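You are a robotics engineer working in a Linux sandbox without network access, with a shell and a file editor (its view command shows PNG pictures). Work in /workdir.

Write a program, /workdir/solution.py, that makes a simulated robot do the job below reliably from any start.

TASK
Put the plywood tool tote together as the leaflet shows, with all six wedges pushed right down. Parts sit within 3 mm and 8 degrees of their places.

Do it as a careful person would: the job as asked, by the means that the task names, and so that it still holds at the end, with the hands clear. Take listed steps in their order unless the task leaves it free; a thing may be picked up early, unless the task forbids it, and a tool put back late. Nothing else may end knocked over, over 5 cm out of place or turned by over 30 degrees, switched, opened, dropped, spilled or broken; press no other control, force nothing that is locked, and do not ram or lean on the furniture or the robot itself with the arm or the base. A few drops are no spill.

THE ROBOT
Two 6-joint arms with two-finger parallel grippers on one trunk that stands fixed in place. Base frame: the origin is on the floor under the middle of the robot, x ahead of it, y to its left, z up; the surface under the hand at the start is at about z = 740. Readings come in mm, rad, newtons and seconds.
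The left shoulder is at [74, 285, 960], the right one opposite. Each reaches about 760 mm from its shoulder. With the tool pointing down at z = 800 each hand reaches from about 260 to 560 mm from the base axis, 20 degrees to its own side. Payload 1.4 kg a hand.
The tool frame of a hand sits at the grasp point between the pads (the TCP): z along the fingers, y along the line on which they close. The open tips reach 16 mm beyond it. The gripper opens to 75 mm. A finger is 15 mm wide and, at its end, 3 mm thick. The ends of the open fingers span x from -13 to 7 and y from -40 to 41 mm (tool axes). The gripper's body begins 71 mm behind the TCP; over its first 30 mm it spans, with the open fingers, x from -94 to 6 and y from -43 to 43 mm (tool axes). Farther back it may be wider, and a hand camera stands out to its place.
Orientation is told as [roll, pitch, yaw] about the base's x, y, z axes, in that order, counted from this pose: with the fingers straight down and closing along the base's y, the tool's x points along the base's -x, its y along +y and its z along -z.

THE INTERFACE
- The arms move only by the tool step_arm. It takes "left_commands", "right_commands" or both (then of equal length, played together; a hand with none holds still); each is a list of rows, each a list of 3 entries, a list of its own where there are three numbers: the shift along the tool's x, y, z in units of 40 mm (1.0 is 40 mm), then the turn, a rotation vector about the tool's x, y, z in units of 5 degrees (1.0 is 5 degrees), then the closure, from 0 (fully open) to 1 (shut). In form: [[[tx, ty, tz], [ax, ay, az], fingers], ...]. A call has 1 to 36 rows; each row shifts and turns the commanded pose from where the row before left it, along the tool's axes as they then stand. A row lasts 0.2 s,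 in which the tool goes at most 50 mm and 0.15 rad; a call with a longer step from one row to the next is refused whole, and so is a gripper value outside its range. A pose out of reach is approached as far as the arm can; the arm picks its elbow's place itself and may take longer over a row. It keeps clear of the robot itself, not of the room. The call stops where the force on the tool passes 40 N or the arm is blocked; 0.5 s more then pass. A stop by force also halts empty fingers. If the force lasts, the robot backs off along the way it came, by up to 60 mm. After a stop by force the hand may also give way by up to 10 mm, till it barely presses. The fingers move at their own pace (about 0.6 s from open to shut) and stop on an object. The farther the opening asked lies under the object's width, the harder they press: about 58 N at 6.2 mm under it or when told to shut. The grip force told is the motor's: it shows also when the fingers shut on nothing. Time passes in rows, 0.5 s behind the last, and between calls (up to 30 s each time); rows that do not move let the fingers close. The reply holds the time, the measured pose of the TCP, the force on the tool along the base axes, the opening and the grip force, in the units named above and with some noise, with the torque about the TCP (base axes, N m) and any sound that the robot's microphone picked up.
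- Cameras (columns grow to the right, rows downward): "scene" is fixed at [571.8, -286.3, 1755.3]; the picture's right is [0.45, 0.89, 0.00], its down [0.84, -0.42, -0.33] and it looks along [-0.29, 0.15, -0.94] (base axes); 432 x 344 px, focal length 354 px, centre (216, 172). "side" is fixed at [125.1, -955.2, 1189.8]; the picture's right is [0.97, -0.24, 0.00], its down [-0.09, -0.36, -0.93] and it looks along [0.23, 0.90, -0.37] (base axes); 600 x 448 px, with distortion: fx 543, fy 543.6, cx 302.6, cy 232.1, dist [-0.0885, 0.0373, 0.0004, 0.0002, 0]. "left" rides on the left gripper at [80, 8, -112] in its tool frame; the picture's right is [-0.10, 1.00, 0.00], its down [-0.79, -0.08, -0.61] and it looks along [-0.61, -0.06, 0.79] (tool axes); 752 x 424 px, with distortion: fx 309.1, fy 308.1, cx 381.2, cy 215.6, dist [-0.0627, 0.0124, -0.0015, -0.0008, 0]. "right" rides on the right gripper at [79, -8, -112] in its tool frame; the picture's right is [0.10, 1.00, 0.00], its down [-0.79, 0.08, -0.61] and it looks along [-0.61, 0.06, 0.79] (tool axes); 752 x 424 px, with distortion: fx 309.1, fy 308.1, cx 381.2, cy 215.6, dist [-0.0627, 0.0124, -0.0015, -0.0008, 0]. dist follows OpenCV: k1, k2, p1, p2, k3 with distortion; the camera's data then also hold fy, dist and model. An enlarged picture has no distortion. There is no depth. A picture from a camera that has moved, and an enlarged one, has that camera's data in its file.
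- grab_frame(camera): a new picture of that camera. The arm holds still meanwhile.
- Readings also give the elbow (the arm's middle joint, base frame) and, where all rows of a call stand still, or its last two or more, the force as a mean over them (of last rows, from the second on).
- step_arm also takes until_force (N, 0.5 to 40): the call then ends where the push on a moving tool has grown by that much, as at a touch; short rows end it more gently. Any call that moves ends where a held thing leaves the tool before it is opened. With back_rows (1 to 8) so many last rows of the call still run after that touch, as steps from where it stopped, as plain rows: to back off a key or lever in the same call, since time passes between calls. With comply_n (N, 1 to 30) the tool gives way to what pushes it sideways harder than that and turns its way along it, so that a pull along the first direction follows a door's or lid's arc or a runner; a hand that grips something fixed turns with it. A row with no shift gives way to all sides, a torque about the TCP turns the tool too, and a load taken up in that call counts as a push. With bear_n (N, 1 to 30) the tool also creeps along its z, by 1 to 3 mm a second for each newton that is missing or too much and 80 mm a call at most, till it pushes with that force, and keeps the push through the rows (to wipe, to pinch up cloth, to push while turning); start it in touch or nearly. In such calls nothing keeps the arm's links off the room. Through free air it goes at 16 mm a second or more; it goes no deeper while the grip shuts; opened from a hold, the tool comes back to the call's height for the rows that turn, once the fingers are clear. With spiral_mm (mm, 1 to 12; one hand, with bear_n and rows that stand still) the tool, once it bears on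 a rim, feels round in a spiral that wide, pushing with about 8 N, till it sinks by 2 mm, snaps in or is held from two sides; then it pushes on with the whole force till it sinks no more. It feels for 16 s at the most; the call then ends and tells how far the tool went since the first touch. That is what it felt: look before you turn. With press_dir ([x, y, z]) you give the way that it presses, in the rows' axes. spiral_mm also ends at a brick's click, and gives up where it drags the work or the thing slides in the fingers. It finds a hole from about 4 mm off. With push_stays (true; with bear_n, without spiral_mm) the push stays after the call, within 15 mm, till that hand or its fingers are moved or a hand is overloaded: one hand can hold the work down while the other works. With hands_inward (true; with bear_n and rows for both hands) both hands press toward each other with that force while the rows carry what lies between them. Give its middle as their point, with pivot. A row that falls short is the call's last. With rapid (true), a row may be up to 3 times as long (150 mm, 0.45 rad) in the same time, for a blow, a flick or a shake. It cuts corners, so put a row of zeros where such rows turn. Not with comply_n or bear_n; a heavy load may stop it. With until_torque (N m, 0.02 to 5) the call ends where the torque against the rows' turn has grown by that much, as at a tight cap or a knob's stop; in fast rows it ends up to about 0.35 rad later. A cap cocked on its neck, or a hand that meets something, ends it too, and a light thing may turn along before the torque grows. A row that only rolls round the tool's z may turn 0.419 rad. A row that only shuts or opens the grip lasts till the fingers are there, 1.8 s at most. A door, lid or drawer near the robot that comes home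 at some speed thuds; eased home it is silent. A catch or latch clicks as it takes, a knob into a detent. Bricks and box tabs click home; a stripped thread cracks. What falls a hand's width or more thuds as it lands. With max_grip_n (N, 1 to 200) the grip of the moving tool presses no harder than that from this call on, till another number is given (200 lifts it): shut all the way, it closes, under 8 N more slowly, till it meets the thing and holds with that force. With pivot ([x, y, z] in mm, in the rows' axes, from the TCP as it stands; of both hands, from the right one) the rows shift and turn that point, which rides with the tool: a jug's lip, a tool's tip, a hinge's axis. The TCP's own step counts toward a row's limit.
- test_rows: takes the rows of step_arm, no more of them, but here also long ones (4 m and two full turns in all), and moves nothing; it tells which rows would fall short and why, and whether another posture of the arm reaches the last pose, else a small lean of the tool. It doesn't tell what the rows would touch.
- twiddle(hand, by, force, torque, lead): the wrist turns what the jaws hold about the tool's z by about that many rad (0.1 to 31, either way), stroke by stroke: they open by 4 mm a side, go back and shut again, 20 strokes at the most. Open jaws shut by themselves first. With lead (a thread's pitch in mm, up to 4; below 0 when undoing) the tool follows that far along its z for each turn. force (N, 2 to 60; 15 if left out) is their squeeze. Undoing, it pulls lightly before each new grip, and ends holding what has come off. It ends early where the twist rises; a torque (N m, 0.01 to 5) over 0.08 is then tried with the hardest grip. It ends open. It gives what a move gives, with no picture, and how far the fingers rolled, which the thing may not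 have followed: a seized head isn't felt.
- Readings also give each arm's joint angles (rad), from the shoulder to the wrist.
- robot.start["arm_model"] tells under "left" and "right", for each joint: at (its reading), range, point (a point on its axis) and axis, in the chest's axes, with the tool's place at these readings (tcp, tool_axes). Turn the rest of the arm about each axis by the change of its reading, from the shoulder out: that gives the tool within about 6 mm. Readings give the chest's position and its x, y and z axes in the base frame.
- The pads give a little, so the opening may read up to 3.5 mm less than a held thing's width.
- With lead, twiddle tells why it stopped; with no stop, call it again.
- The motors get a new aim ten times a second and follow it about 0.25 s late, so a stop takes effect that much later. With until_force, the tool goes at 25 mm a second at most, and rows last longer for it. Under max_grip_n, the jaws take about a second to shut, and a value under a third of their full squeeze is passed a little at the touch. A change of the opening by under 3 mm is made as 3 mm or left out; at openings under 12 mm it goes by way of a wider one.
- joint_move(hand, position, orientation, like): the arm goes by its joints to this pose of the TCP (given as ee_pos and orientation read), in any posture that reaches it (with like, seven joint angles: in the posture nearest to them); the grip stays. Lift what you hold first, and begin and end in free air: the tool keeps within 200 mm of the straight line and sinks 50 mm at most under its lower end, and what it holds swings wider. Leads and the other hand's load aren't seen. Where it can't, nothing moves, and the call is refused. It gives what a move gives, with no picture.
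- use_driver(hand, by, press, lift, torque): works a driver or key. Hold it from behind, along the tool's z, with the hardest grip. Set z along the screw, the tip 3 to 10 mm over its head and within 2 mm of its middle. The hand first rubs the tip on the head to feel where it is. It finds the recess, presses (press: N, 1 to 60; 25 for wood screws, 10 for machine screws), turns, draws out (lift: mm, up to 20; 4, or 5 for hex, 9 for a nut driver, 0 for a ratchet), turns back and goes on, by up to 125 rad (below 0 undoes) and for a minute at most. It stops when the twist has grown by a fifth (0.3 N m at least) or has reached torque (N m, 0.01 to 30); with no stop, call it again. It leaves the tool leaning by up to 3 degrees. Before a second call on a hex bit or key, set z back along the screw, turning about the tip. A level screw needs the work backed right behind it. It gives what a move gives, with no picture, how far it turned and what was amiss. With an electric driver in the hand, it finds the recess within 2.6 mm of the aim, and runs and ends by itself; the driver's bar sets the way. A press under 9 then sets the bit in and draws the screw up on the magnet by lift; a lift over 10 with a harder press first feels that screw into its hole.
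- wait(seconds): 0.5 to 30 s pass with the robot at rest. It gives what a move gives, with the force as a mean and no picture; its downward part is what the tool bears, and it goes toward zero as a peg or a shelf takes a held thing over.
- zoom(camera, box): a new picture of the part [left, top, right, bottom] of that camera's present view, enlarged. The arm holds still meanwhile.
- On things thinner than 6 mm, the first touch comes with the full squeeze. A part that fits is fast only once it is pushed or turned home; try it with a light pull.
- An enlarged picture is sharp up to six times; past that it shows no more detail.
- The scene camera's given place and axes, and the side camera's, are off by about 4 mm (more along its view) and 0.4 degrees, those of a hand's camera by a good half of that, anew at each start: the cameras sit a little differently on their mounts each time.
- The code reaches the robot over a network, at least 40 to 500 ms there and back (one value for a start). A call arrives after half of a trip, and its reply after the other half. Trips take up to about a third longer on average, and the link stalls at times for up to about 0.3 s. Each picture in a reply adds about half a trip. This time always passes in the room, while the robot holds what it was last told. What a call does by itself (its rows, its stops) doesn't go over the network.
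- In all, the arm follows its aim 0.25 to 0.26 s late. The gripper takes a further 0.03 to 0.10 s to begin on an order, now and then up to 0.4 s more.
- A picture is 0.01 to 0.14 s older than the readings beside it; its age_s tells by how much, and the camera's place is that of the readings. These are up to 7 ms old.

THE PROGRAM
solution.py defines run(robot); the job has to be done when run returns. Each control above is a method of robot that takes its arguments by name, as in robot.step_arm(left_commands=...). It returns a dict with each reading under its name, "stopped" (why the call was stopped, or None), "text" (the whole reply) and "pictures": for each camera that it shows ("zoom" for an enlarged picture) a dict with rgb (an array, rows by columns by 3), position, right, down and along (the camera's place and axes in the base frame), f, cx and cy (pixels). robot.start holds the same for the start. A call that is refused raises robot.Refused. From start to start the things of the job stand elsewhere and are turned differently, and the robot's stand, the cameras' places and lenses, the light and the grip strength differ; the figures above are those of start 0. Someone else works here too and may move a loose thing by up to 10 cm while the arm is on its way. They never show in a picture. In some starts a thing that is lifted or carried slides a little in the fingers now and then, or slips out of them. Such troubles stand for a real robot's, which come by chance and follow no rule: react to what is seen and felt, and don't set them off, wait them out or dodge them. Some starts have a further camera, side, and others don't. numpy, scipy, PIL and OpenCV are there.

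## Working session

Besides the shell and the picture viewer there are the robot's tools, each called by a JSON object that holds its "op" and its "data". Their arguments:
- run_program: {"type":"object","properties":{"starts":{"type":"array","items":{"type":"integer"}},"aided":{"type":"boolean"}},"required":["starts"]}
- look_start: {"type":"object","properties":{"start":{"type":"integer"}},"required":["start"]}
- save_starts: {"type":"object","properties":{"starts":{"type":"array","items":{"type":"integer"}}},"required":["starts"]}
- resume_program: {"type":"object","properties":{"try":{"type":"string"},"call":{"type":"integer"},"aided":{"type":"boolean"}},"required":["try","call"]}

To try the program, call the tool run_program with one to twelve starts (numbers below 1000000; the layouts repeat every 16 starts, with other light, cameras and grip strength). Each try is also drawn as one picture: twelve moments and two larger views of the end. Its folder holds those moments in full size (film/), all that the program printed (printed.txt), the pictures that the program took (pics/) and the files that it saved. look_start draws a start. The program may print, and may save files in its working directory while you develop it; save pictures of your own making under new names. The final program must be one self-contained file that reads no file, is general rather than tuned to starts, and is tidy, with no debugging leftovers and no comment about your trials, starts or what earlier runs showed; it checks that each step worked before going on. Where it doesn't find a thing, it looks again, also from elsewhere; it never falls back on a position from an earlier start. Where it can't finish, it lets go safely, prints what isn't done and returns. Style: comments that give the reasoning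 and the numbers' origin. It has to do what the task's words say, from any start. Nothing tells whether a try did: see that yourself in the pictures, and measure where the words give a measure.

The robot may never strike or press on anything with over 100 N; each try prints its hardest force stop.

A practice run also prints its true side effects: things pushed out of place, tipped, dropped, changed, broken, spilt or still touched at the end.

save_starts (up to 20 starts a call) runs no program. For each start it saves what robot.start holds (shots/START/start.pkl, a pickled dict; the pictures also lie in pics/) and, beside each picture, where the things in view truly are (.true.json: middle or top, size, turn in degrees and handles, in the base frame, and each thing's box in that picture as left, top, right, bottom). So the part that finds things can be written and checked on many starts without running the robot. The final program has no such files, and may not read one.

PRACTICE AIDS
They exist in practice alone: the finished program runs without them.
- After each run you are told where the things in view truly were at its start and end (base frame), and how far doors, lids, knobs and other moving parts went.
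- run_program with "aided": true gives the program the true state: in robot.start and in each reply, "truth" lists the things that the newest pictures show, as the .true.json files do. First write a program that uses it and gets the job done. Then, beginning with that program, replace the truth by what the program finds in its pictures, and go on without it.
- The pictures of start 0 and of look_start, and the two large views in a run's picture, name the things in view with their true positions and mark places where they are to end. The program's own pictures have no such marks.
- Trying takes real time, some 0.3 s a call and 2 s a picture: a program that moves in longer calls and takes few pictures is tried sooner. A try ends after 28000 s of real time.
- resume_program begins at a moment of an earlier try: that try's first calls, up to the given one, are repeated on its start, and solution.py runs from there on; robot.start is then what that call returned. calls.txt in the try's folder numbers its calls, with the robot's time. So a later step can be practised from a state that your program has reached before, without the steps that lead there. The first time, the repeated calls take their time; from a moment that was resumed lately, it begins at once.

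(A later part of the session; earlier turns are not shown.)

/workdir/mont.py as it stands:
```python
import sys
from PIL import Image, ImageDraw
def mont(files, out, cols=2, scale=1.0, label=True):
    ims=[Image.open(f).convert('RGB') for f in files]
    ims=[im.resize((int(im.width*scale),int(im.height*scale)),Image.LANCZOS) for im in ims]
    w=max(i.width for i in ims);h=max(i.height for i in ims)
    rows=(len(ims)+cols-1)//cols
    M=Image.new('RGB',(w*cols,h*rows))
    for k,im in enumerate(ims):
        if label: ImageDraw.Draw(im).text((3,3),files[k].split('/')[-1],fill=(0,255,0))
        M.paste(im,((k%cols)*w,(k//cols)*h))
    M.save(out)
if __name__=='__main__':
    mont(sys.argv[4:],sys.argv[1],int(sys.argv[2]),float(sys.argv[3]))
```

View /workdir/tmp/m1.png

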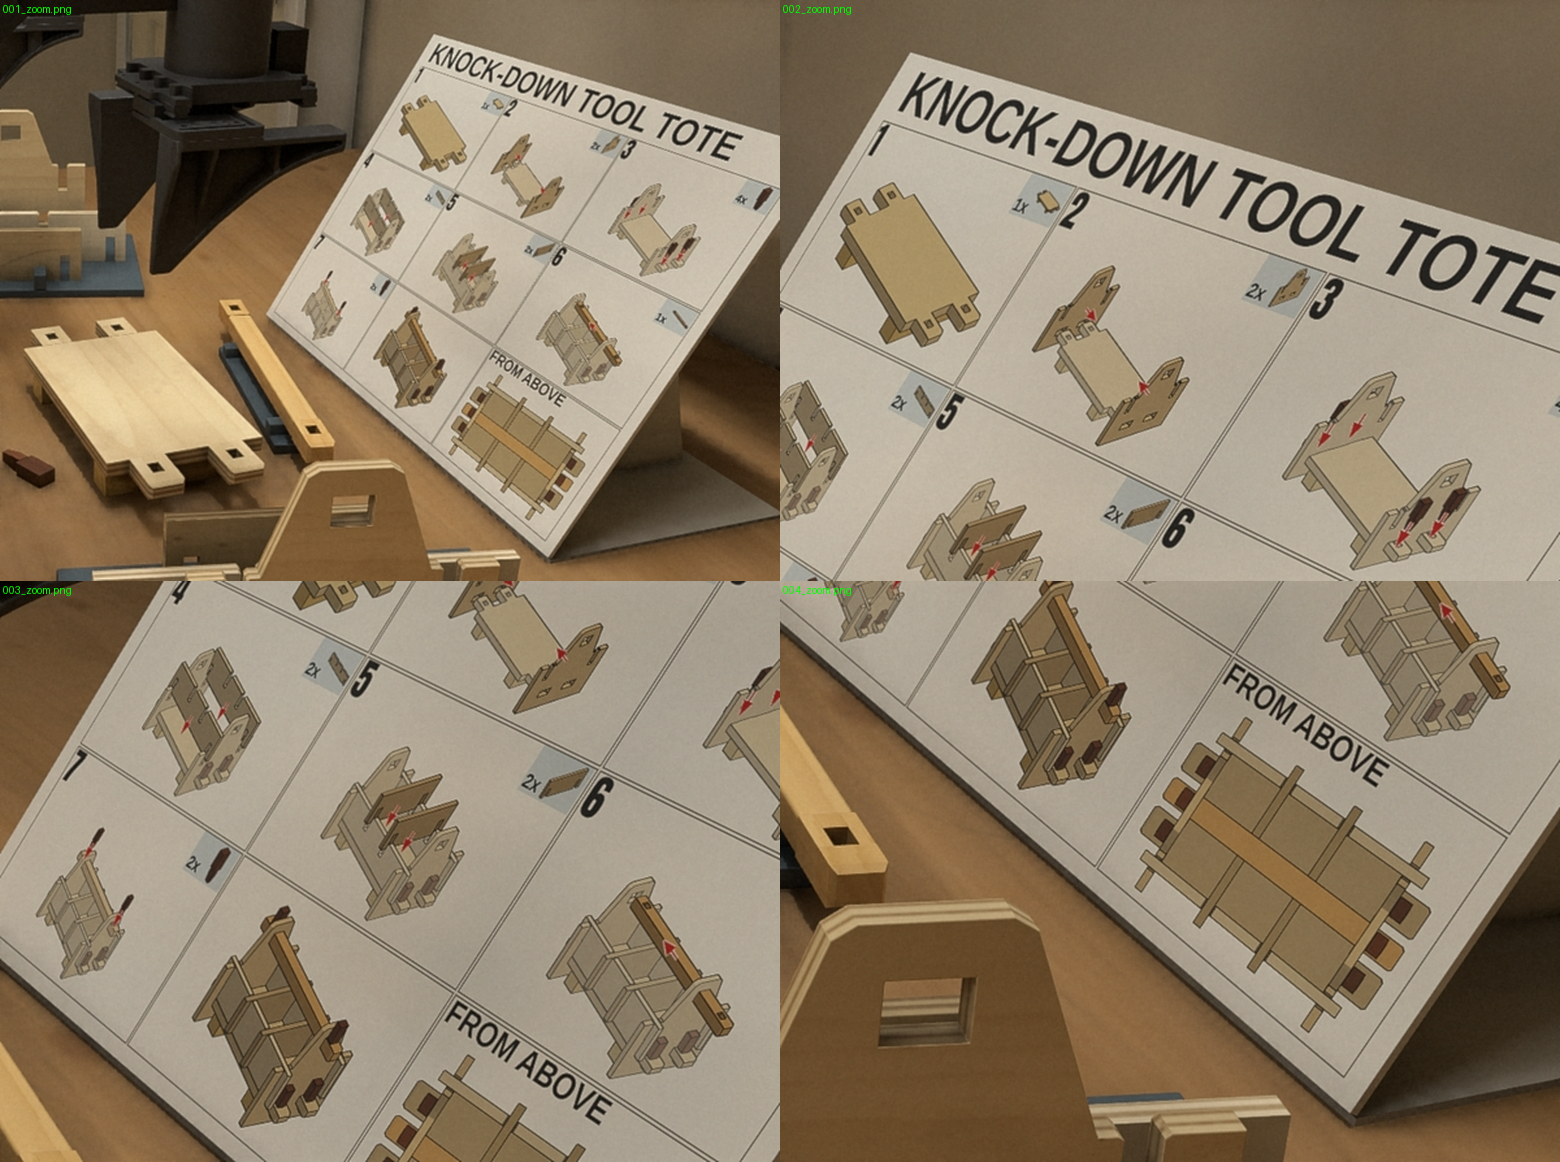

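View /workdir/tmp/m2.png

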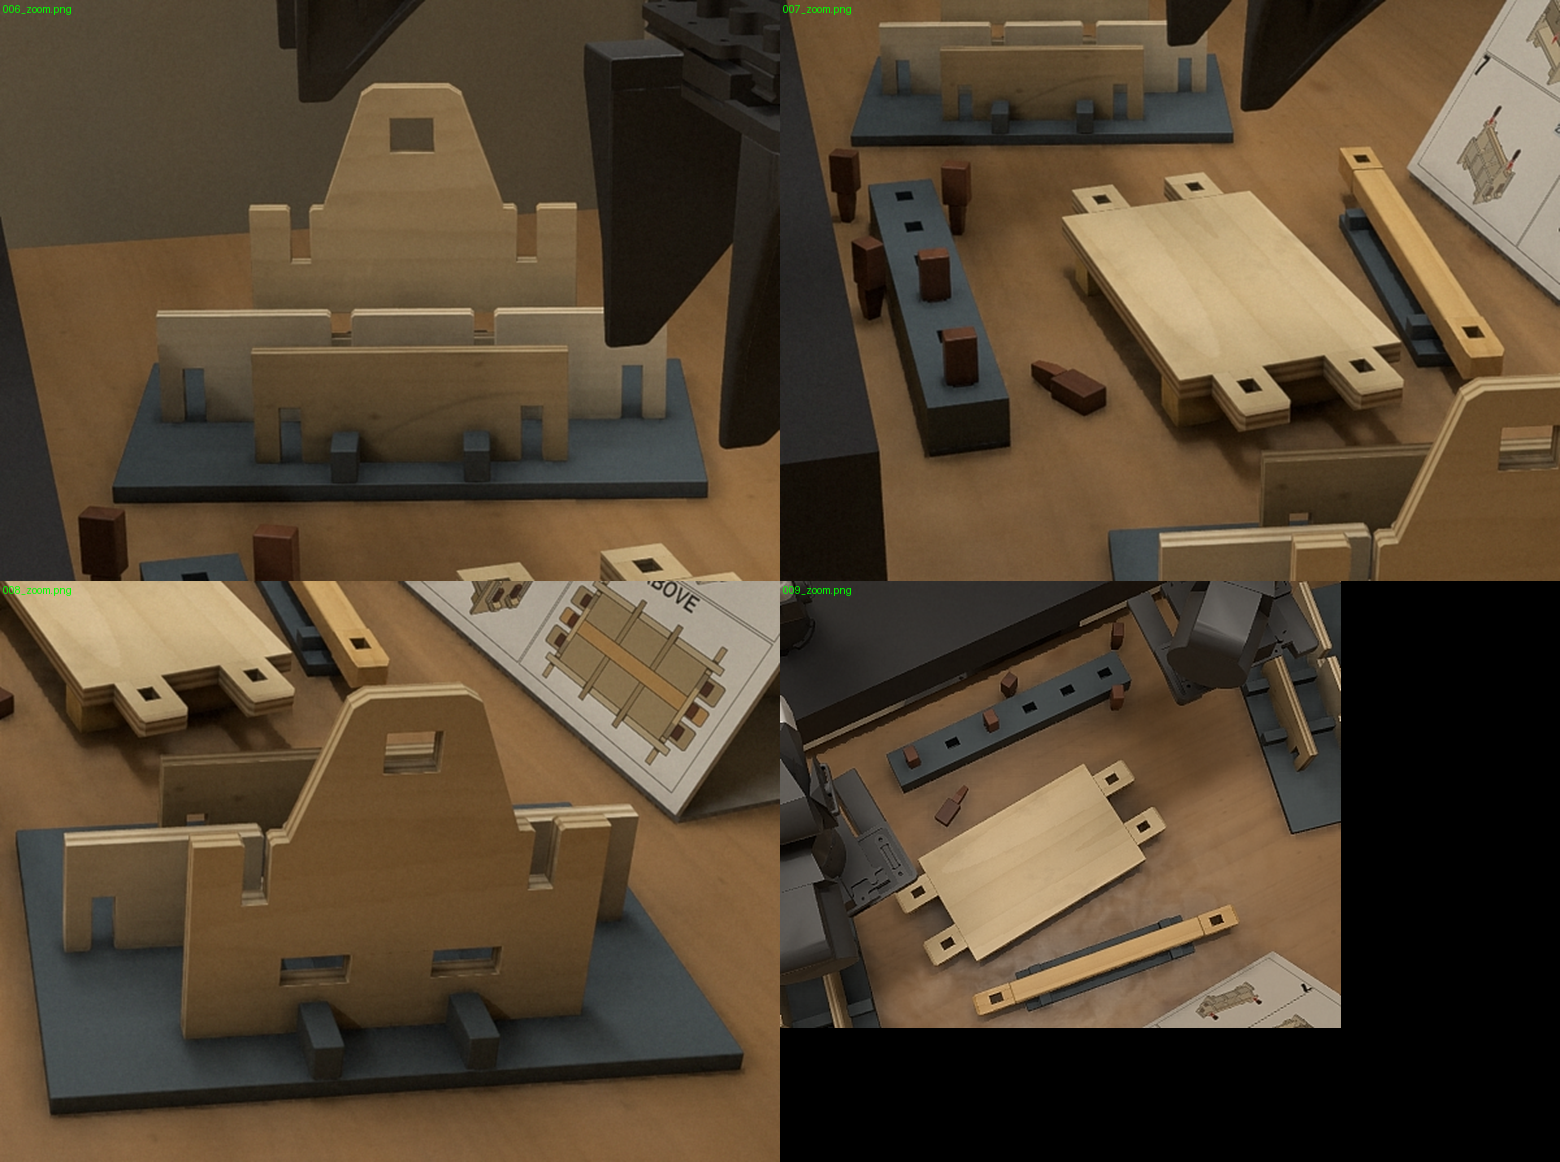

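```bash
cd /workdir && cat > tr.py <<'EOF'
import json,glob,pickle,numpy as np
def truth(s):
    T={}
    for f in sorted(glob.glob(f'shots/{s}/pics/*.true.json')):
        for t in json.load(open(f))['things']:
            T[(t['name'],tuple(t['centre']))]=t
    return list(T.values())
if __name__=='__main__':
  for s in range(16):
    st=pickle.load(open(f'shots/{s}/start.pkl','rb'))
    print('==',s,list(st['pictures']),st['left_ee_pos'],st['right_ee_pos'],st['chest position'],np.round(st['chest axes'],3).tolist())
    for t in sorted(truth(s),key=lambda t:t['name']):
        print('   ',t['name'],[int(c) for c in t['centre']],[int(c) for c in t['size']],int(t['yaw']),t['tilt'],{k:v for k,v in t.items() if k not in ('name','centre','size','yaw','tilt','box','foot_top_z')} or '')
EOF
python3 tr.py
```

```text
== 0 ['scene', 'right', 'left', 'side'] [273.0, 24.4, 977.2] [312.6, -355.1, 975.9] [0.0, 0.0, 960.1] [[1.0, 0.0, 0.0], [0.0, 1.0, 0.0], [0.0, 0.0, 1.0]]
    handle bar [495, -148, 767] [276, 20, 16] -97 0 
    right panel holder [387, -454, 752] [170, 270, 25] -99 0 
    tote divider [338, 151, 776] [144, 9, 54] -12 0 
    tote divider [396, -399, 776] [144, 9, 54] -9 0 
    tote end [362, 258, 824] [160, 9, 150] -12 0 
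    tote end [379, -508, 824] [160, 9, 150] -9 0 
    tote floor [372, -170, 758] [276, 120, 36] -85 0 
    tote side [350, 205, 776] [242, 9, 54] -12 0 
    tote side [387, -454, 776] [242, 9, 54] -9 0 
    wedge [187, 28, 763] [12, 16, 47] -118 0 
    wedge [252, -7, 763] [12, 16, 47] -114 0 
    wedge [188, -106, 763] [12, 16, 47] 28 0 
    wedge [220, -143, 770] [12, 16, 47] -90 0 
    wedge [276, -216, 746] [12, 16, 47] -10 90 
    wedge [220, -235, 770] [12, 16, 47] -90 0 
    wedge block [220, -120, 754] [276, 40, 28] -90 0 
== 1 ['scene', 'right', 'left', 'side'] [261.2, 77.1, 977.4] [299.0, -146.6, 1018.6] [0.2, -0.0, 959.9] [[1.0, 0.0, 0.0], [0.0, 1.0, 0.0], [0.0, 0.0, 1.0]]
    handle bar [543, -81, 767] [276, 20, 16] -87 0 
    left panel holder [415, 294, 752] [170, 270, 25] -100 0 
    tote divider [405, 240, 776] [144, 9, 54] -10 0 
    tote divider [430, -322, 776] [144, 9, 54] -21 0 
    tote end [425, 348, 824] [160, 9, 150] -10 0 
    tote end [391, -425, 824] [160, 9, 150] -21 0 
    tote floor [406, -15, 758] [276, 120, 36] -97 0 
    tote side [415, 294, 776] [242, 9, 54] -10 0 
    tote side [411, -374, 776] [242, 9, 54] -21 0 
    wedge [239, 108, 763] [12, 16, 47] 28 0 
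    wedge [303, 80, 763] [12, 16, 47] -132 0 
    wedge [315, 33, 748] [12, 16, 47] 126 90 
    wedge [270, -43, 770] [12, 16, 47] -90 0 
    wedge [270, -89, 770] [12, 16, 47] -90 0 
    wedge [238, -121, 763] [12, 16, 47] -159 0 
    wedge block [270, -20, 754] [276, 40, 28] -90 0 
== 2 ['scene', 'right', 'left', 'side'] [340.5, 199.7, 978.0] [306.2, -129.9, 1009.2] [0.1, -0.0, 960.1] [[1.0, 0.0, 0.0], [0.0, 1.0, 0.0], [0.0, 0.0, 1.0]]
    handle bar [644, 66, 767] [276, 20, 16] -91 0 
    left panel holder [518, 367, 752] [170, 270, 25] -89 0 
    tote divider [520, 312, 776] [144, 9, 54] 1 0 
    tote divider [515, -260, 776] [144, 9, 54] -1 0 
    tote end [517, 422, 824] [160, 9, 150] 1 0 
    tote end [514, -370, 824] [160, 9, 150] -1 0 
    tote floor [516, 42, 758] [276, 120, 36] -99 0 
    tote side [518, 367, 776] [242, 9, 54] 1 0 
    tote side [515, -315, 776] [242, 9, 54] -1 0 
    wedge [370, 145, 770] [12, 16, 47] -90 0 
    wedge [336, 127, 763] [12, 16, 47] 123 0 
    wedge [370, 53, 770] [12, 16, 47] -90 0 
    wedge [370, 7, 770] [12, 16, 47] -90 0 
    wedge [404, -19, 763] [12, 16, 47] -177 0 
    wedge [403, -108, 763] [12, 16, 47] -58 0 
    wedge block [370, 30, 754] [276, 40, 28] -90 0 
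== 3 ['scene', 'right', 'left', 'side'] [321.6, 226.6, 976.4] [266.2, -64.6, 977.6] [0.0, 0.0, 960.1] [[1.0, 0.0, 0.0], [0.0, 1.0, 0.0], [0.0, 0.0, 1.0]]
    handle bar [505, 60, 767] [276, 20, 16] -88 0 
    left panel holder [362, 387, 752] [170, 270, 25] -86 0 
    tote divider [366, 333, 776] [144, 9, 54] 4 0 
    tote divider [320, -238, 776] [144, 9, 54] 6 0 
    tote end [359, 442, 824] [160, 9, 150] 4 0 
    tote end [332, -348, 824] [160, 9, 150] 6 0 
    tote floor [363, 34, 758] [276, 120, 36] 77 0 
    tote side [362, 387, 776] [242, 9, 54] 4 0 
    tote side [326, -293, 776] [242, 9, 54] 6 0 
    wedge [193, 167, 763] [12, 16, 47] -171 0 
    wedge [191, 75, 763] [12, 16, 47] -98 0 
    wedge [224, 119, 770] [12, 16, 47] -89 0 
    wedge [225, 73, 770] [12, 16, 47] -89 0 
    wedge [225, 27, 770] [12, 16, 47] -89 0 
    wedge [225, -19, 770] [12, 16, 47] -89 0 
    wedge block [224, 96, 754] [276, 40, 28] -89 0 
== 4 ['scene', 'right', 'left', 'side'] [303.4, 135.3, 1015.3] [262.6, -460.7, 1012.7] [0.0, -0.1, 960.1] [[1.0, 0.0, 0.0], [0.0, 1.0, 0.0], [0.0, 0.0, 1.0]]
    handle bar [688, -6, 767] [276, 20, 16] -88 0 
    left panel holder [537, 329, 752] [170, 270, 25] -90 0 
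    tote divider [537, 274, 776] [144, 9, 54] 0 0 
    tote divider [549, -294, 776] [144, 9, 54] 12 0 
    tote end [537, 384, 824] [160, 9, 150] 0 0 
    tote end [571, -401, 824] [160, 9, 150] 12 0 
    tote floor [551, 43, 758] [276, 120, 36] -85 0 
    tote side [537, 329, 776] [242, 9, 54] 0 0 
    tote side [560, -348, 776] [242, 9, 54] 12 0 
    wedge [451, 124, 763] [12, 16, 47] 41 0 
    wedge [448, 28, 763] [12, 16, 47] 16 0 
    wedge [450, -19, 763] [12, 16, 47] -17 0 
    wedge [418, -16, 770] [12, 16, 47] -89 0 
    wedge [454, -90, 763] [12, 16, 47] -28 0 
    wedge [419, -108, 770] [12, 16, 47] -89 0 
    wedge block [418, 7, 754] [276, 40, 28] -89 0 
== 5 ['scene', 'right', 'left', 'side'] [286.7, 272.9, 1033.7] [272.4, -18.3, 976.8] [0.0, -0.0, 960.1] [[1.0, 0.0, 0.0], [0.0, 1.0, 0.0], [0.0, 0.0, 1.0]]
    handle bar [548, 45, 767] [276, 20, 16] -95 0 
    right panel holder [388, -249, 752] [170, 270, 25] -73 0 
    tote divider [448, 358, 776] [144, 9, 54] 6 0 
    tote divider [371, -197, 776] [144, 9, 54] 17 0 
    tote end [436, 467, 824] [160, 9, 150] 6 0 
    tote end [404, -302, 824] [160, 9, 150] 17 0 
    tote floor [390, 138, 758] [276, 120, 36] -82 0 
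    tote side [442, 412, 776] [242, 9, 54] 6 0 
    tote side [388, -249, 776] [242, 9, 54] 17 0 
    wedge [274, 218, 770] [12, 16, 47] -94 0 
    wedge [271, 172, 770] [12, 16, 47] -94 0 
    wedge [268, 126, 770] [12, 16, 47] -94 0 
    wedge [265, 80, 770] [12, 16, 47] -94 0 
    wedge [262, 34, 770] [12, 16, 47] -94 0 
    wedge [259, -12, 770] [12, 16, 47] -94 0 
    wedge block [267, 103, 754] [276, 40, 28] -94 0 
== 6 ['scene', 'right', 'left', 'side'] [273.0, 17.1, 977.8] [306.4, -247.9, 1003.5] [-0.1, -0.1, 960.0] [[1.0, 0.0, 0.0], [0.0, 1.0, 0.0], [0.0, 0.0, 1.0]]
    handle bar [566, -146, 767] [276, 20, 16] -80 0 
    left panel holder [433, 205, 752] [170, 270, 25] -94 0 
    tote divider [429, 150, 776] [144, 9, 54] -4 0 
    tote divider [468, -384, 776] [144, 9, 54] 3 0 
    tote end [437, 260, 824] [160, 9, 150] -4 0 
    tote end [474, -494, 824] [160, 9, 150] 3 0 
    tote floor [415, -61, 758] [276, 120, 36] 95 0 
    tote side [433, 205, 776] [242, 9, 54] -4 0 
    tote side [471, -439, 776] [242, 9, 54] 3 0 
    wedge [273, -4, 770] [12, 16, 47] -89 0 
    wedge [274, -50, 770] [12, 16, 47] -89 0 
    wedge [321, -73, 746] [12, 16, 47] 47 90 
    wedge [275, -142, 770] [12, 16, 47] -89 0 
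    wedge [240, -257, 763] [12, 16, 47] 0 0 
    wedge [277, -234, 770] [12, 16, 47] -89 0 
    wedge block [275, -119, 754] [276, 40, 28] -89 0 
== 7 ['scene', 'right', 'left', 'side'] [327.5, 221.6, 977.0] [276.7, -441.5, 975.4] [-0.1, -0.0, 960.1] [[1.0, 0.0, 0.0], [-0.0, 1.0, 0.0], [0.0, 0.0, 1.0]]
    handle bar [665, 26, 767] [276, 20, 16] -86 0 
    left panel holder [504, 384, 752] [170, 270, 25] -77 0 
    tote divider [516, 330, 776] [144, 9, 54] 13 0 
    tote divider [488, -253, 776] [144, 9, 54] 21 0 
    tote end [492, 438, 824] [160, 9, 150] 13 0 
    tote end [528, -356, 824] [160, 9, 150] 21 0 
    tote floor [515, 58, 758] [276, 120, 36] 93 0 
    tote side [504, 384, 776] [242, 9, 54] 13 0 
    tote side [508, -305, 776] [242, 9, 54] 21 0 
    wedge [371, 150, 770] [12, 16, 47] -83 0 
    wedge [377, 105, 770] [12, 16, 47] -83 0 
    wedge [382, 59, 770] [12, 16, 47] -83 0 
    wedge [388, 13, 770] [12, 16, 47] -83 0 
    wedge [393, -32, 770] [12, 16, 47] -83 0 
    wedge [399, -78, 770] [12, 16, 47] -83 0 
    wedge block [385, 36, 754] [276, 40, 28] -83 0 
== 8 ['scene', 'right', 'left', 'side'] [299.3, 396.9, 974.7] [323.4, -324.1, 1000.8] [0.1, 0.2, 960.0] [[1.0, 0.0, 0.0], [0.0, 1.0, 0.0], [0.0, 0.0, 1.0]]
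    handle bar [651, -170, 767] [276, 20, 16] -90 0 
    right panel holder [511, -475, 752] [170, 270, 25] -92 0 
    tote divider [537, 162, 776] [144, 9, 54] -9 0 
    tote divider [513, -420, 776] [144, 9, 54] -2 0 
    tote end [554, 271, 824] [160, 9, 150] -9 0 
    tote end [509, -530, 824] [160, 9, 150] -2 0 
    tote floor [520, -188, 758] [276, 120, 36] 77 0 
    tote side [545, 217, 776] [242, 9, 54] -9 0 
    tote side [511, -475, 776] [242, 9, 54] -2 0 
    wedge [426, 56, 746] [12, 16, 47] 80 90 
    wedge [392, -44, 770] [12, 16, 47] -92 0 
    wedge [391, -90, 770] [12, 16, 47] -92 0 
    wedge [389, -136, 770] [12, 16, 47] -92 0 
    wedge [388, -182, 770] [12, 16, 47] -92 0 
    wedge [387, -228, 770] [12, 16, 47] -92 0 
    wedge block [390, -113, 754] [276, 40, 28] -92 0 
== 9 ['scene', 'right', 'left', 'side'] [283.3, 269.2, 975.8] [266.8, -51.3, 978.0] [-0.0, 0.1, 960.0] [[1.0, 0.0, 0.0], [-0.0, 1.0, 0.0], [0.0, 0.0, 1.0]]
    handle bar [597, 144, 767] [276, 20, 16] -85 0 
    left panel holder [470, 428, 752] [170, 270, 25] -96 0 
    tote divider [464, 373, 776] [144, 9, 54] -6 0 
    tote divider [425, -190, 776] [144, 9, 54] 32 0 
    tote end [475, 483, 824] [160, 9, 150] -6 0 
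    tote end [484, -283, 824] [160, 9, 150] 32 0 
    tote floor [456, 162, 758] [276, 120, 36] -90 0 
    tote side [470, 428, 776] [242, 9, 54] -6 0 
    tote side [454, -236, 776] [242, 9, 54] 32 0 
    wedge [317, 186, 770] [12, 16, 47] -90 0 
    wedge [316, 140, 770] [12, 16, 47] -90 0 
    wedge [350, 73, 763] [12, 16, 47] -125 0 
    wedge [316, 48, 770] [12, 16, 47] -90 0 
    wedge [315, 2, 770] [12, 16, 47] -90 0 
    wedge [287, -14, 763] [12, 16, 47] -2 0 
    wedge block [316, 71, 754] [276, 40, 28] -90 0 
== 10 ['scene', 'right', 'left', 'side'] [307.3, 134.9, 975.9] [301.7, -139.8, 976.4] [-0.0, 0.1, 959.8] [[1.0, 0.0, 0.0], [0.0, 1.0, 0.0], [0.0, 0.0, 1.0]]
    handle bar [654, 47, 767] [276, 20, 16] -87 0 
    left panel holder [505, 347, 752] [170, 270, 25] -82 0 
    tote divider [513, 293, 776] [144, 9, 54] 8 0 
    tote divider [557, -241, 776] [144, 9, 54] 6 0 
    tote end [497, 402, 824] [160, 9, 150] 8 0 
    tote end [568, -350, 824] [160, 9, 150] 6 0 
    tote floor [526, -26, 758] [276, 120, 36] -102 0 
    tote side [505, 347, 776] [242, 9, 54] 8 0 
    tote side [562, -295, 776] [242, 9, 54] 6 0 
    wedge [403, 179, 763] [12, 16, 47] -85 0 
    wedge [326, 77, 748] [12, 16, 47] -31 90 
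    wedge [370, 53, 770] [12, 16, 47] -90 0 
    wedge [370, 7, 770] [12, 16, 47] -90 0 
    wedge [402, -49, 763] [12, 16, 47] -53 0 
    wedge [370, -85, 770] [12, 16, 47] -90 0 
    wedge block [370, 30, 754] [276, 40, 28] -90 0 
== 11 ['scene', 'right', 'left', 'side'] [307.2, 133.0, 975.9] [291.9, -162.7, 1002.3] [0.0, 0.1, 959.9] [[1.0, 0.0, 0.0], [0.0, 1.0, 0.0], [0.0, 0.0, 1.0]]
    handle bar [653, 12, 767] [276, 20, 16] -96 0 
    left panel holder [482, 294, 752] [170, 270, 25] -94 0 
    tote divider [478, 239, 776] [144, 9, 54] -4 0 
    tote divider [479, -315, 776] [144, 9, 54] 10 0 
    tote end [486, 348, 824] [160, 9, 150] -4 0 
    tote end [498, -423, 824] [160, 9, 150] 10 0 
    tote floor [532, 37, 758] [276, 120, 36] -84 0 
    tote side [482, 294, 776] [242, 9, 54] -4 0 
    tote side [488, -369, 776] [242, 9, 54] 10 0 
    wedge [366, 117, 770] [12, 16, 47] -83 0 
    wedge [372, 71, 770] [12, 16, 47] -83 0 
    wedge [378, 25, 770] [12, 16, 47] -83 0 
    wedge [384, -20, 770] [12, 16, 47] -83 0 
    wedge [389, -66, 770] [12, 16, 47] -83 0 
    wedge [380, -165, 763] [12, 16, 47] 179 0 
    wedge block [381, 3, 754] [276, 40, 28] -83 0 
== 12 ['scene', 'right', 'left', 'side'] [271.2, 37.5, 976.8] [299.2, -255.4, 998.5] [0.3, -0.0, 960.0] [[1.0, 0.0, 0.0], [0.0, 1.0, 0.0], [0.0, 0.0, 1.0]]
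    handle bar [505, -84, 767] [276, 20, 16] -84 0 
    left panel holder [346, 228, 752] [170, 270, 25] -70 0 
    tote divider [365, 176, 776] [144, 9, 54] 20 0 
    tote divider [373, -394, 776] [144, 9, 54] -22 0 
    tote end [327, 280, 824] [160, 9, 150] 20 0 
    tote end [332, -496, 824] [160, 9, 150] -22 0 
    tote floor [351, -62, 758] [276, 120, 36] -94 0 
    tote side [346, 228, 776] [242, 9, 54] 20 0 
    tote side [353, -445, 776] [242, 9, 54] -22 0 
    wedge [210, 12, 763] [12, 16, 47] 60 0 
    wedge [209, -87, 770] [12, 16, 47] -88 0 
    wedge [211, -133, 770] [12, 16, 47] -88 0 
    wedge [213, -179, 770] [12, 16, 47] -88 0 
    wedge [252, -159, 763] [12, 16, 47] 9 0 
    wedge [217, -271, 770] [12, 16, 47] -88 0 
    wedge block [212, -156, 754] [276, 40, 28] -88 0 
== 13 ['scene', 'right', 'left', 'side'] [263.8, 76.2, 977.1] [324.8, -220.8, 977.2] [0.0, 0.0, 959.9] [[1.0, 0.0, 0.0], [0.0, 1.0, 0.0], [0.0, 0.0, 1.0]]
    handle bar [642, -146, 767] [276, 20, 16] -68 0 
    left panel holder [481, 233, 752] [170, 270, 25] -91 0 
    tote divider [479, 178, 776] [144, 9, 54] -1 0 
    tote divider [476, -422, 776] [144, 9, 54] 12 0 
    tote end [482, 288, 824] [160, 9, 150] -1 0 
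    tote end [499, -529, 824] [160, 9, 150] 12 0 
    tote floor [489, -23, 758] [276, 120, 36] 83 0 
    tote side [481, 233, 776] [242, 9, 54] -1 0 
    tote side [488, -475, 776] [242, 9, 54] 12 0 
    wedge [370, -5, 770] [12, 16, 47] -90 0 
    wedge [370, -51, 770] [12, 16, 47] -90 0 
    wedge [370, -97, 770] [12, 16, 47] -90 0 
    wedge [370, -143, 770] [12, 16, 47] -90 0 
    wedge [307, -164, 746] [12, 16, 47] 27 90 
    wedge [370, -235, 770] [12, 16, 47] -90 0 
    wedge block [370, -120, 754] [276, 40, 28] -90 0 
== 14 ['scene', 'right', 'left', 'side'] [299.1, 145.6, 1028.5] [280.6, -434.9, 974.0] [-0.1, -0.1, 960.1] [[1.0, 0.0, 0.0], [0.0, 1.0, 0.0], [0.0, 0.0, 1.0]]
    handle bar [654, 63, 767] [276, 20, 16] -88 0 
    right panel holder [485, -301, 752] [170, 270, 25] -99 0 
    tote divider [519, 330, 776] [144, 9, 54] -7 0 
    tote divider [493, -247, 776] [144, 9, 54] -9 0 
    tote end [534, 439, 824] [160, 9, 150] -7 0 
    tote end [476, -356, 824] [160, 9, 150] -9 0 
    tote floor [526, 107, 758] [276, 120, 36] 79 0 
    tote side [526, 385, 776] [242, 9, 54] -7 0 
    tote side [485, -301, 776] [242, 9, 54] -9 0 
    wedge [376, 181, 763] [12, 16, 47] -106 0 
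    wedge [368, 98, 770] [12, 16, 47] -94 0 
    wedge [365, 52, 770] [12, 16, 47] -94 0 
    wedge [414, 20, 748] [12, 16, 47] 77 90 
    wedge [359, -40, 770] [12, 16, 47] -94 0 
    wedge [356, -86, 770] [12, 16, 47] -94 0 
    wedge block [364, 29, 754] [276, 40, 28] -94 0 
== 15 ['scene', 'right', 'left', 'side'] [290.5, 163.2, 976.1] [301.9, -140.2, 976.9] [0.1, 0.2, 960.1] [[1.0, 0.0, 0.0], [-0.0, 1.0, 0.0], [0.0, 0.0, 1.0]]
    handle bar [607, 32, 767] [276, 20, 16] -93 0 
    right panel holder [431, -291, 752] [170, 270, 25] -103 0 
    tote divider [458, 294, 776] [144, 9, 54] 9 0 
    tote divider [444, -238, 776] [144, 9, 54] -13 0 
    tote end [442, 403, 824] [160, 9, 150] 9 0 
    tote end [419, -345, 824] [160, 9, 150] -13 0 
    tote floor [448, -10, 758] [276, 120, 36] -89 0 
    tote side [450, 348, 776] [242, 9, 54] 9 0 
    tote side [431, -291, 776] [242, 9, 54] -13 0 
    wedge [275, 140, 748] [12, 16, 47] 123 90 
    wedge [320, 99, 770] [12, 16, 47] -90 0 
    wedge [320, 53, 770] [12, 16, 47] -90 0 
    wedge [320, 7, 770] [12, 16, 47] -90 0 
    wedge [369, -42, 746] [12, 16, 47] -122 90 
    wedge [292, -138, 763] [12, 16, 47] -119 0 
    wedge block [320, 30, 754] [276, 40, 28] -90 0 
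```

```bash
cd /workdir && python3 mont.py tmp/m1.png 4 1.0 $(for i in $(seq 0 15); do echo shots/$i/pics/000_scene.png; done); ls shots/1/pics
```

```text
000_left.json
000_left.png
000_left.true.json
000_right.json
000_right.png
000_right.true.json
000_scene.json
000_scene.png
000_scene.true.json
000_side.json
000_side.png
000_side.true.json
```

View /workdir/tmp/m1.png

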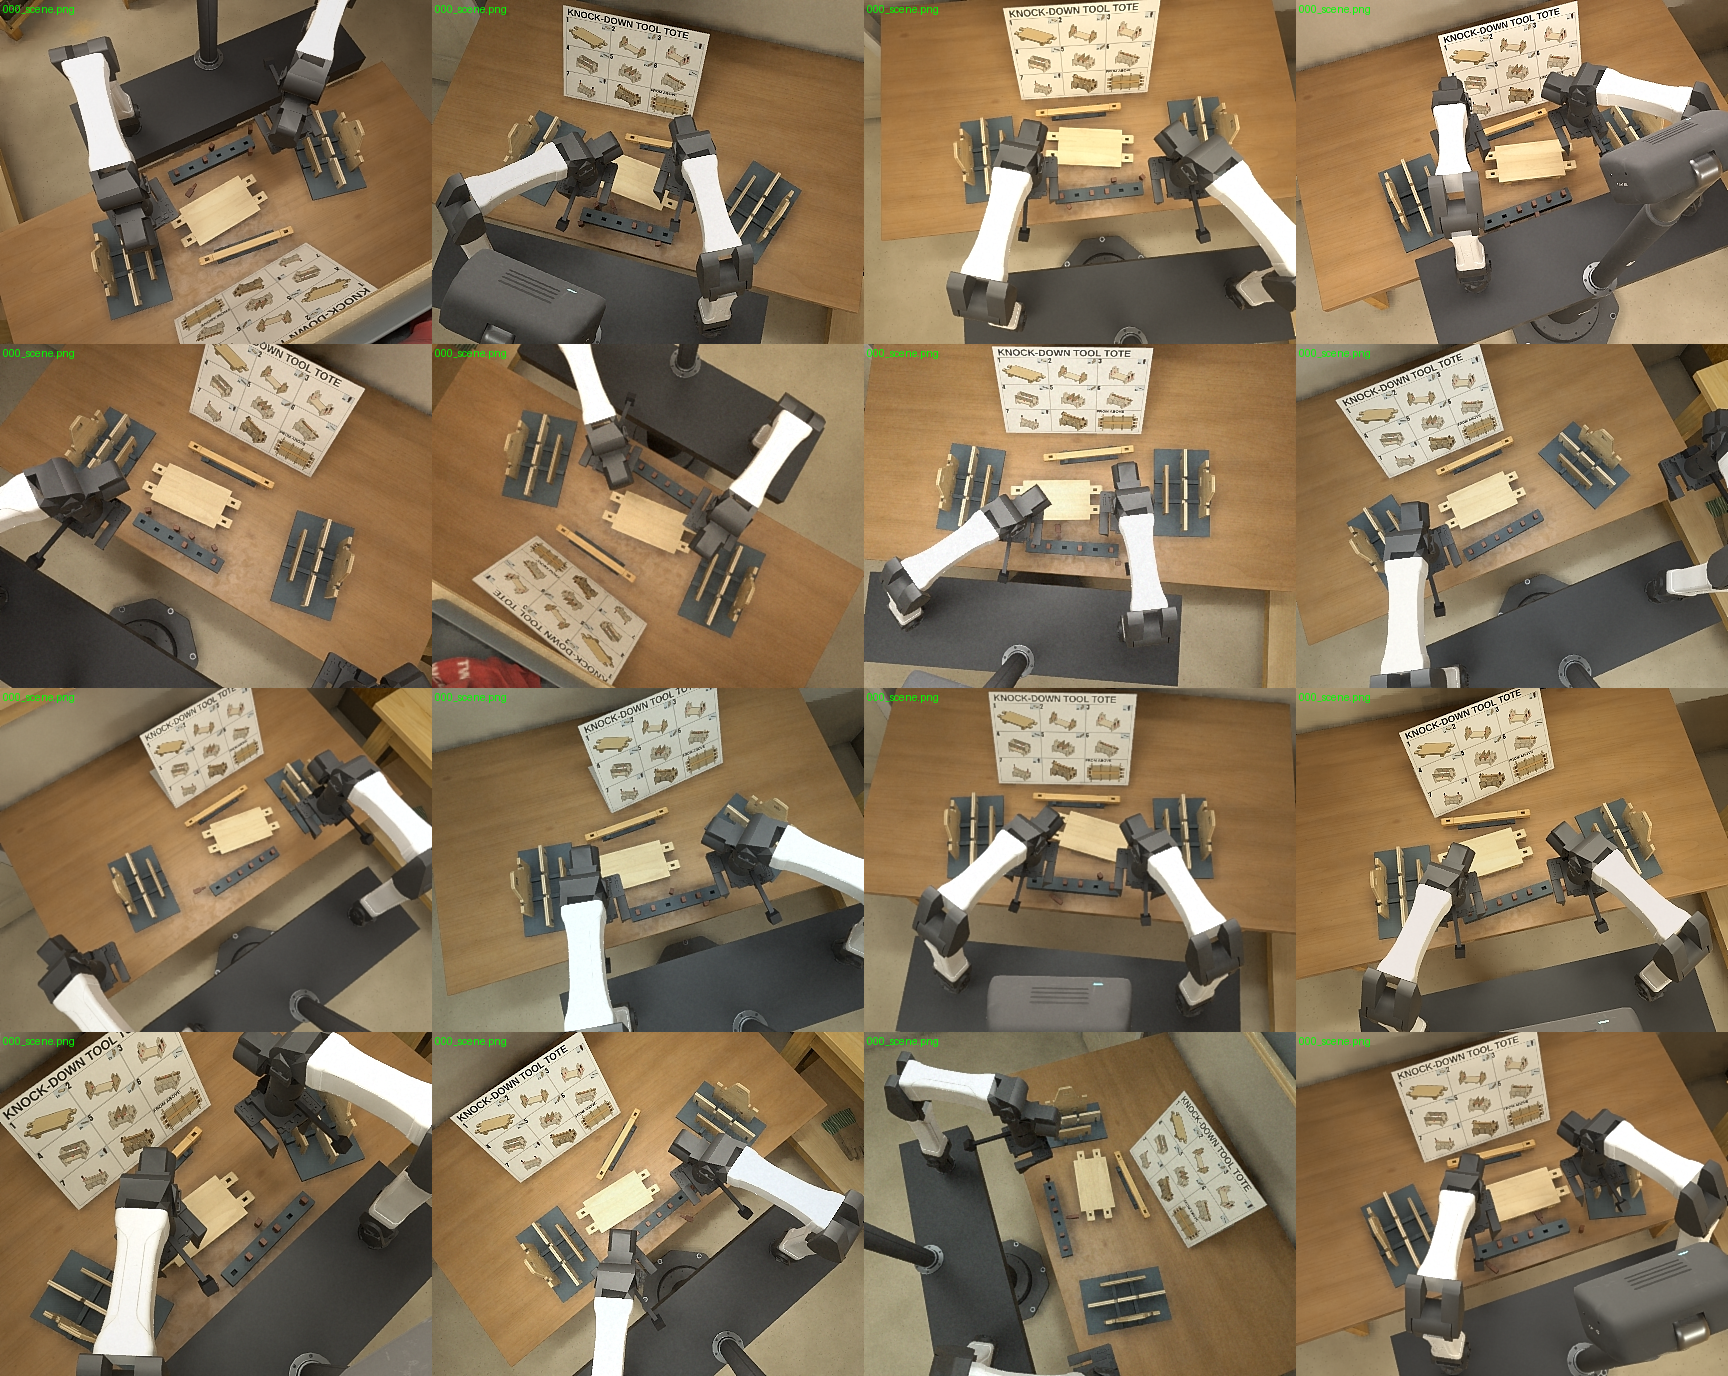

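```bash
cd /workdir && python3 mont.py tmp/m1.png 4 0.75 $(for i in $(seq 0 15); do echo shots/$i/pics/000_side.png; done); python3 - <<'EOF'
import pickle,numpy as np
for s in range(16):
    st=pickle.load(open(f'shots/{s}/start.pkl','rb'))
    for c,p in st['pictures'].items():
        print(s,c,p['rgb'].shape,p['position'],p['along'],p['f'],p.get('fy'),p['cx'],p['cy'],p.get('dist'),p.get('model'))
EOF
```

```text
0 scene (344, 432, 3) [ 571.8 -286.3 1755.3] [-0.2937  0.1478 -0.9444] 354.3 None 216.0 172.0 None None
0 right (424, 752, 3) [ 233.6 -362.1 1088.2] [ 0.6133  0.0554 -0.788 ] 309.1 308.1 381.2 215.6 [-0.0627  0.0124 -0.0015 -0.0008  0.    ] radial
0 left (424, 752, 3) [ 192.2   31.4 1087.7] [ 0.6183 -0.0637 -0.7834] 309.1 308.1 381.2 215.6 [-0.0627  0.0124 -0.0015 -0.0008  0.    ] radial
0 side (448, 600, 3) [ 125.1 -955.2 1189.8] [ 0.2255  0.8994 -0.3745] 543.0 543.6 302.6 232.1 [-0.0885  0.0373  0.0004  0.0002  0.    ] radial
1 scene (344, 432, 3) [-4.0000e-01 -1.5750e+02  2.1124e+03] [ 0.3059  0.0804 -0.9487] 472.6 None 216.0 172.0 None None
1 right (424, 752, 3) [ 218.7 -156.7 1130.7] [ 0.6108  0.0694 -0.7889] 309.1 308.1 381.2 215.6 [-0.0627  0.0124 -0.0015 -0.0008  0.    ] radial
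1 left (424, 752, 3) [ 180.6   86.8 1088.6] [ 0.6087 -0.0713 -0.7902] 309.1 308.1 381.2 215.6 [-0.0627  0.0124 -0.0015 -0.0008  0.    ] radial
1 side (448, 600, 3) [ 208.2  794.7 1172.7] [ 0.2581 -0.8976 -0.3573] 534.1 534.7 302.6 232.1 [-0.0885  0.0373  0.0004  0.0002  0.    ] radial
2 scene (344, 432, 3) [ 250.3  103.9 1821.8] [ 0.1788 -0.0192 -0.9837] 342.4 None 216.0 172.0 None None
2 right (424, 752, 3) [ 226.4 -138.9 1121.2] [ 0.609   0.0686 -0.7903] 309.1 308.1 381.2 215.6 [-0.0627  0.0124 -0.0015 -0.0008  0.    ] radial
2 left (424, 752, 3) [ 260.1  209.8 1089. ] [ 0.6141 -0.0678 -0.7863] 309.1 308.1 381.2 215.6 [-0.0627  0.0124 -0.0015 -0.0008  0.    ] radial
2 side (448, 600, 3) [ -20.6  812.8 1073.2] [ 0.5962 -0.7687 -0.2316] 564.1 564.8 302.6 232.1 [-0.0885  0.0373  0.0004  0.0002  0.    ] radial
3 scene (344, 432, 3) [-182.2  293.4 2070.4] [ 0.3783 -0.1369 -0.9155] 472.6 None 216.0 172.0 None None
3 right (424, 752, 3) [ 185.4  -73.1 1089. ] [ 0.6156  0.0636 -0.7855] 309.1 308.1 381.2 215.6 [-0.0627  0.0124 -0.0015 -0.0008  0.    ] radial
3 left (424, 752, 3) [ 241.9  236.4 1087.9] [ 0.6072 -0.0658 -0.7918] 309.1 308.1 381.2 215.6 [-0.0627  0.0124 -0.0015 -0.0008  0.    ] radial
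3 side (448, 600, 3) [ 145.8 -763.8 1285.4] [ 0.2756  0.8278 -0.4887] 501.6 502.2 302.6 232.1 [-0.0885  0.0373  0.0004  0.0002  0.    ] radial
4 scene (344, 432, 3) [ 305.3 -180.8 1845.7] [ 0.2002  0.1175 -0.9727] 392.1 None 216.0 172.0 None None
4 right (424, 752, 3) [ 182.5 -467.  1124.9] [ 0.6105  0.0476 -0.7905] 309.1 308.1 381.2 215.6 [-0.0627  0.0124 -0.0015 -0.0008  0.    ] radial
4 left (424, 752, 3) [ 223.1  145.3 1126.6] [ 0.608  -0.0702 -0.7908] 309.1 308.1 381.2 215.6 [-0.0627  0.0124 -0.0015 -0.0008  0.    ] radial
4 side (448, 600, 3) [ -38.   723.9 1091.3] [ 0.6651 -0.7111 -0.228 ] 564.1 564.8 302.6 232.1 [-0.0885  0.0373  0.0004  0.0002  0.    ] radial
5 scene (344, 432, 3) [ 486.2  171.3 2155.7] [-0.0756 -0.0432 -0.9962] 472.6 None 216.0 172.0 None None
5 right (424, 752, 3) [ 193.4  -26.8 1089.1] [ 0.611   0.0693 -0.7886] 309.1 308.1 381.2 215.6 [-0.0627  0.0124 -0.0015 -0.0008  0.    ] radial
5 left (424, 752, 3) [ 207.3  279.  1144.7] [ 0.6142 -0.0558 -0.7872] 309.1 308.1 381.2 215.6 [-0.0627  0.0124 -0.0015 -0.0008  0.    ] radial
5 side (448, 600, 3) [ 167.   895.1 1217.5] [ 0.1854 -0.8742 -0.4488] 522.3 522.9 302.6 232.1 [-0.0885  0.0373  0.0004  0.0002  0.    ] radial
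6 scene (344, 432, 3) [ 198.1 -154.1 2169.4] [ 0.1217  0.0096 -0.9925] 472.6 None 216.0 172.0 None None
6 right (424, 752, 3) [ 226.  -256.5 1115.4] [ 0.6117  0.0675 -0.7882] 309.1 308.1 381.2 215.6 [-0.0627  0.0124 -0.0015 -0.0008  0.    ] radial
6 left (424, 752, 3) [ 193.    26.5 1088.5] [ 0.6156 -0.0654 -0.7853] 309.1 308.1 381.2 215.6 [-0.0627  0.0124 -0.0015 -0.0008  0.    ] radial
6 side (448, 600, 3) [  35.5 -930.9 1157.7] [ 0.3829  0.8577 -0.3432] 481.3 481.9 302.6 232.1 [-0.0885  0.0373  0.0004  0.0002  0.    ] radial
7 scene (344, 432, 3) [ 225.8   64.  1838. ] [ 0.1817 -0.0736 -0.9806] 342.2 None 216.0 172.0 None None
7 right (424, 752, 3) [ 196.5 -447.5 1087.7] [ 0.6099  0.0477 -0.7911] 309.1 308.1 381.2 215.6 [-0.0627  0.0124 -0.0015 -0.0008  0.    ] radial
7 left (424, 752, 3) [ 247.7  229.7 1088.1] [ 0.6144 -0.0554 -0.7871] 309.1 308.1 381.2 215.6 [-0.0627  0.0124 -0.0015 -0.0008  0.    ] radial
7 side (448, 600, 3) [-300.5  998.4 1282.9] [ 0.5852 -0.7333 -0.3462] 564.1 564.8 302.6 232.1 [-0.0885  0.0373  0.0004  0.0002  0.    ] radial
8 scene (344, 432, 3) [ 242.2  118.6 1830.4] [ 0.2163 -0.1493 -0.9648] 311.1 None 216.0 172.0 None None
8 right (424, 752, 3) [ 243.9 -332.7 1112.7] [ 0.6095  0.0609 -0.7904] 309.1 308.1 381.2 215.6 [-0.0627  0.0124 -0.0015 -0.0008  0.    ] radial
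8 left (424, 752, 3) [ 220.   403.6 1086.9] [ 0.6008 -0.054  -0.7975] 309.1 308.1 381.2 215.6 [-0.0627  0.0124 -0.0015 -0.0008  0.    ] radial
8 side (448, 600, 3) [-141.8 -757.  1200.1] [ 0.6707  0.6425 -0.3706] 473.0 473.5 302.6 232.1 [-0.0885  0.0373  0.0004  0.0002  0.    ] radial
9 scene (344, 432, 3) [ 174.7  194.8 1795. ] [ 0.2725 -0.0797 -0.9588] 346.2 None 216.0 172.0 None None
9 right (424, 752, 3) [ 187.9  -61.1 1090.2] [ 0.6083  0.0727 -0.7904] 309.1 308.1 381.2 215.6 [-0.0627  0.0124 -0.0015 -0.0008  0.    ] radial
9 left (424, 752, 3) [ 205.4  276.8 1088.9] [ 0.593  -0.0649 -0.8026] 309.1 308.1 381.2 215.6 [-0.0627  0.0124 -0.0015 -0.0008  0.    ] radial
9 side (448, 600, 3) [   39.5 -1094.8  1111.4] [ 0.3629  0.9147 -0.1778] 564.1 564.8 302.6 232.1 [-0.0885  0.0373  0.0004  0.0002  0.    ] radial
10 scene (344, 432, 3) [  -5.7  -16.2 2120.3] [ 0.3212  0.0303 -0.9465] 472.6 None 216.0 172.0 None None
10 right (424, 752, 3) [ 222.6 -148.8 1088.8] [ 0.6092  0.0713 -0.7897] 309.1 308.1 381.2 215.6 [-0.0627  0.0124 -0.0015 -0.0008  0.    ] radial
10 left (424, 752, 3) [ 226.8  141.2 1086.7] [ 0.6161 -0.0544 -0.7858] 309.1 308.1 381.2 215.6 [-0.0627  0.0124 -0.0015 -0.0008  0.    ] radial
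10 side (448, 600, 3) [  55.7  831.8 1167.1] [ 0.48   -0.8194 -0.3134] 564.1 564.8 302.6 232.1 [-0.0885  0.0373  0.0004  0.0002  0.    ] radial
11 scene (344, 432, 3) [  58.6   51.8 2107.6] [ 0.3105 -0.0656 -0.9483] 472.6 None 216.0 172.0 None None
11 right (424, 752, 3) [ 211.6 -170.2 1114.5] [ 0.6114  0.0566 -0.7893] 309.1 308.1 381.2 215.6 [-0.0627  0.0124 -0.0015 -0.0008  0.    ] radial
11 left (424, 752, 3) [ 226.8  141.7 1086.7] [ 0.6152 -0.0596 -0.7861] 309.1 308.1 381.2 215.6 [-0.0627  0.0124 -0.0015 -0.0008  0.    ] radial
11 side (448, 600, 3) [ -193.7 -1081.4  1131.5] [ 0.5357  0.8211 -0.1969] 564.1 564.8 302.6 232.1 [-0.0885  0.0373  0.0004  0.0002  0.    ] radial
12 scene (344, 432, 3) [ 116.2  106.2 1804.5] [ 0.2195 -0.2049 -0.9539] 469.3 None 216.0 172.0 None None
12 right (424, 752, 3) [ 220.3 -264.6 1110.4] [ 0.6112  0.0696 -0.7884] 309.1 308.1 381.2 215.6 [-0.0627  0.0124 -0.0015 -0.0008  0.    ] radial
12 left (424, 752, 3) [ 190.2   44.6 1087.2] [ 0.616  -0.0618 -0.7853] 309.1 308.1 381.2 215.6 [-0.0627  0.0124 -0.0015 -0.0008  0.    ] radial
12 side (448, 600, 3) [ -37.  -919.6 1210.7] [ 0.365   0.8508 -0.3781] 522.6 523.2 302.6 232.1 [-0.0885  0.0373  0.0004  0.0002  0.    ] radial
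13 scene (344, 432, 3) [ 309.1   -3.5 1810.2] [ 0.1105 -0.0907 -0.9897] 318.3 None 216.0 172.0 None None
13 right (424, 752, 3) [ 247.5 -227.3 1090.6] [ 0.5976  0.0508 -0.8001] 309.1 308.1 381.2 215.6 [-0.0627  0.0124 -0.0015 -0.0008  0.    ] radial
13 left (424, 752, 3) [ 183.    83.1 1087.5] [ 0.6158 -0.0636 -0.7853] 309.1 308.1 381.2 215.6 [-0.0627  0.0124 -0.0015 -0.0008  0.    ] radial
13 side (448, 600, 3) [-139.4 -776.3 1165.8] [ 0.67    0.6603 -0.3394] 465.3 465.8 302.6 232.1 [-0.0885  0.0373  0.0004  0.0002  0.    ] radial
14 scene (344, 432, 3) [ 332.9 -301.  1794.1] [ 0.1126  0.3208 -0.9404] 308.0 None 216.0 172.0 None None
14 right (424, 752, 3) [ 201.5 -440.3 1086.7] [ 0.6044  0.0471 -0.7952] 309.1 308.1 381.2 215.6 [-0.0627  0.0124 -0.0015 -0.0008  0.    ] radial
14 left (424, 752, 3) [ 220.5  154.9 1139.6] [ 0.6099 -0.0741 -0.789 ] 309.1 308.1 381.2 215.6 [-0.0627  0.0124 -0.0015 -0.0008  0.    ] radial
14 side (448, 600, 3) [ -82.7  703.8 1250. ] [ 0.6041 -0.6818 -0.4126] 493.7 494.2 302.6 232.1 [-0.0885  0.0373  0.0004  0.0002  0.    ] radial
15 scene (344, 432, 3) [ -41.3  190.2 2061.8] [ 0.3444 -0.1159 -0.9316] 472.6 None 216.0 172.0 None None
15 right (424, 752, 3) [ 221.2 -150.2 1088.6] [ 0.6136  0.0718 -0.7864] 309.1 308.1 381.2 215.6 [-0.0627  0.0124 -0.0015 -0.0008  0.    ] radial
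15 left (424, 752, 3) [ 210.6  173.1 1087.3] [ 0.6095 -0.0698 -0.7897] 309.1 308.1 381.2 215.6 [-0.0627  0.0124 -0.0015 -0.0008  0.    ] radial
15 side (448, 600, 3) [  96.9  825.8 1112.3] [ 0.3784 -0.8742 -0.3044] 564.1 564.8 302.6 232.1 [-0.0885  0.0373  0.0004  0.0002  0.    ] radial
```

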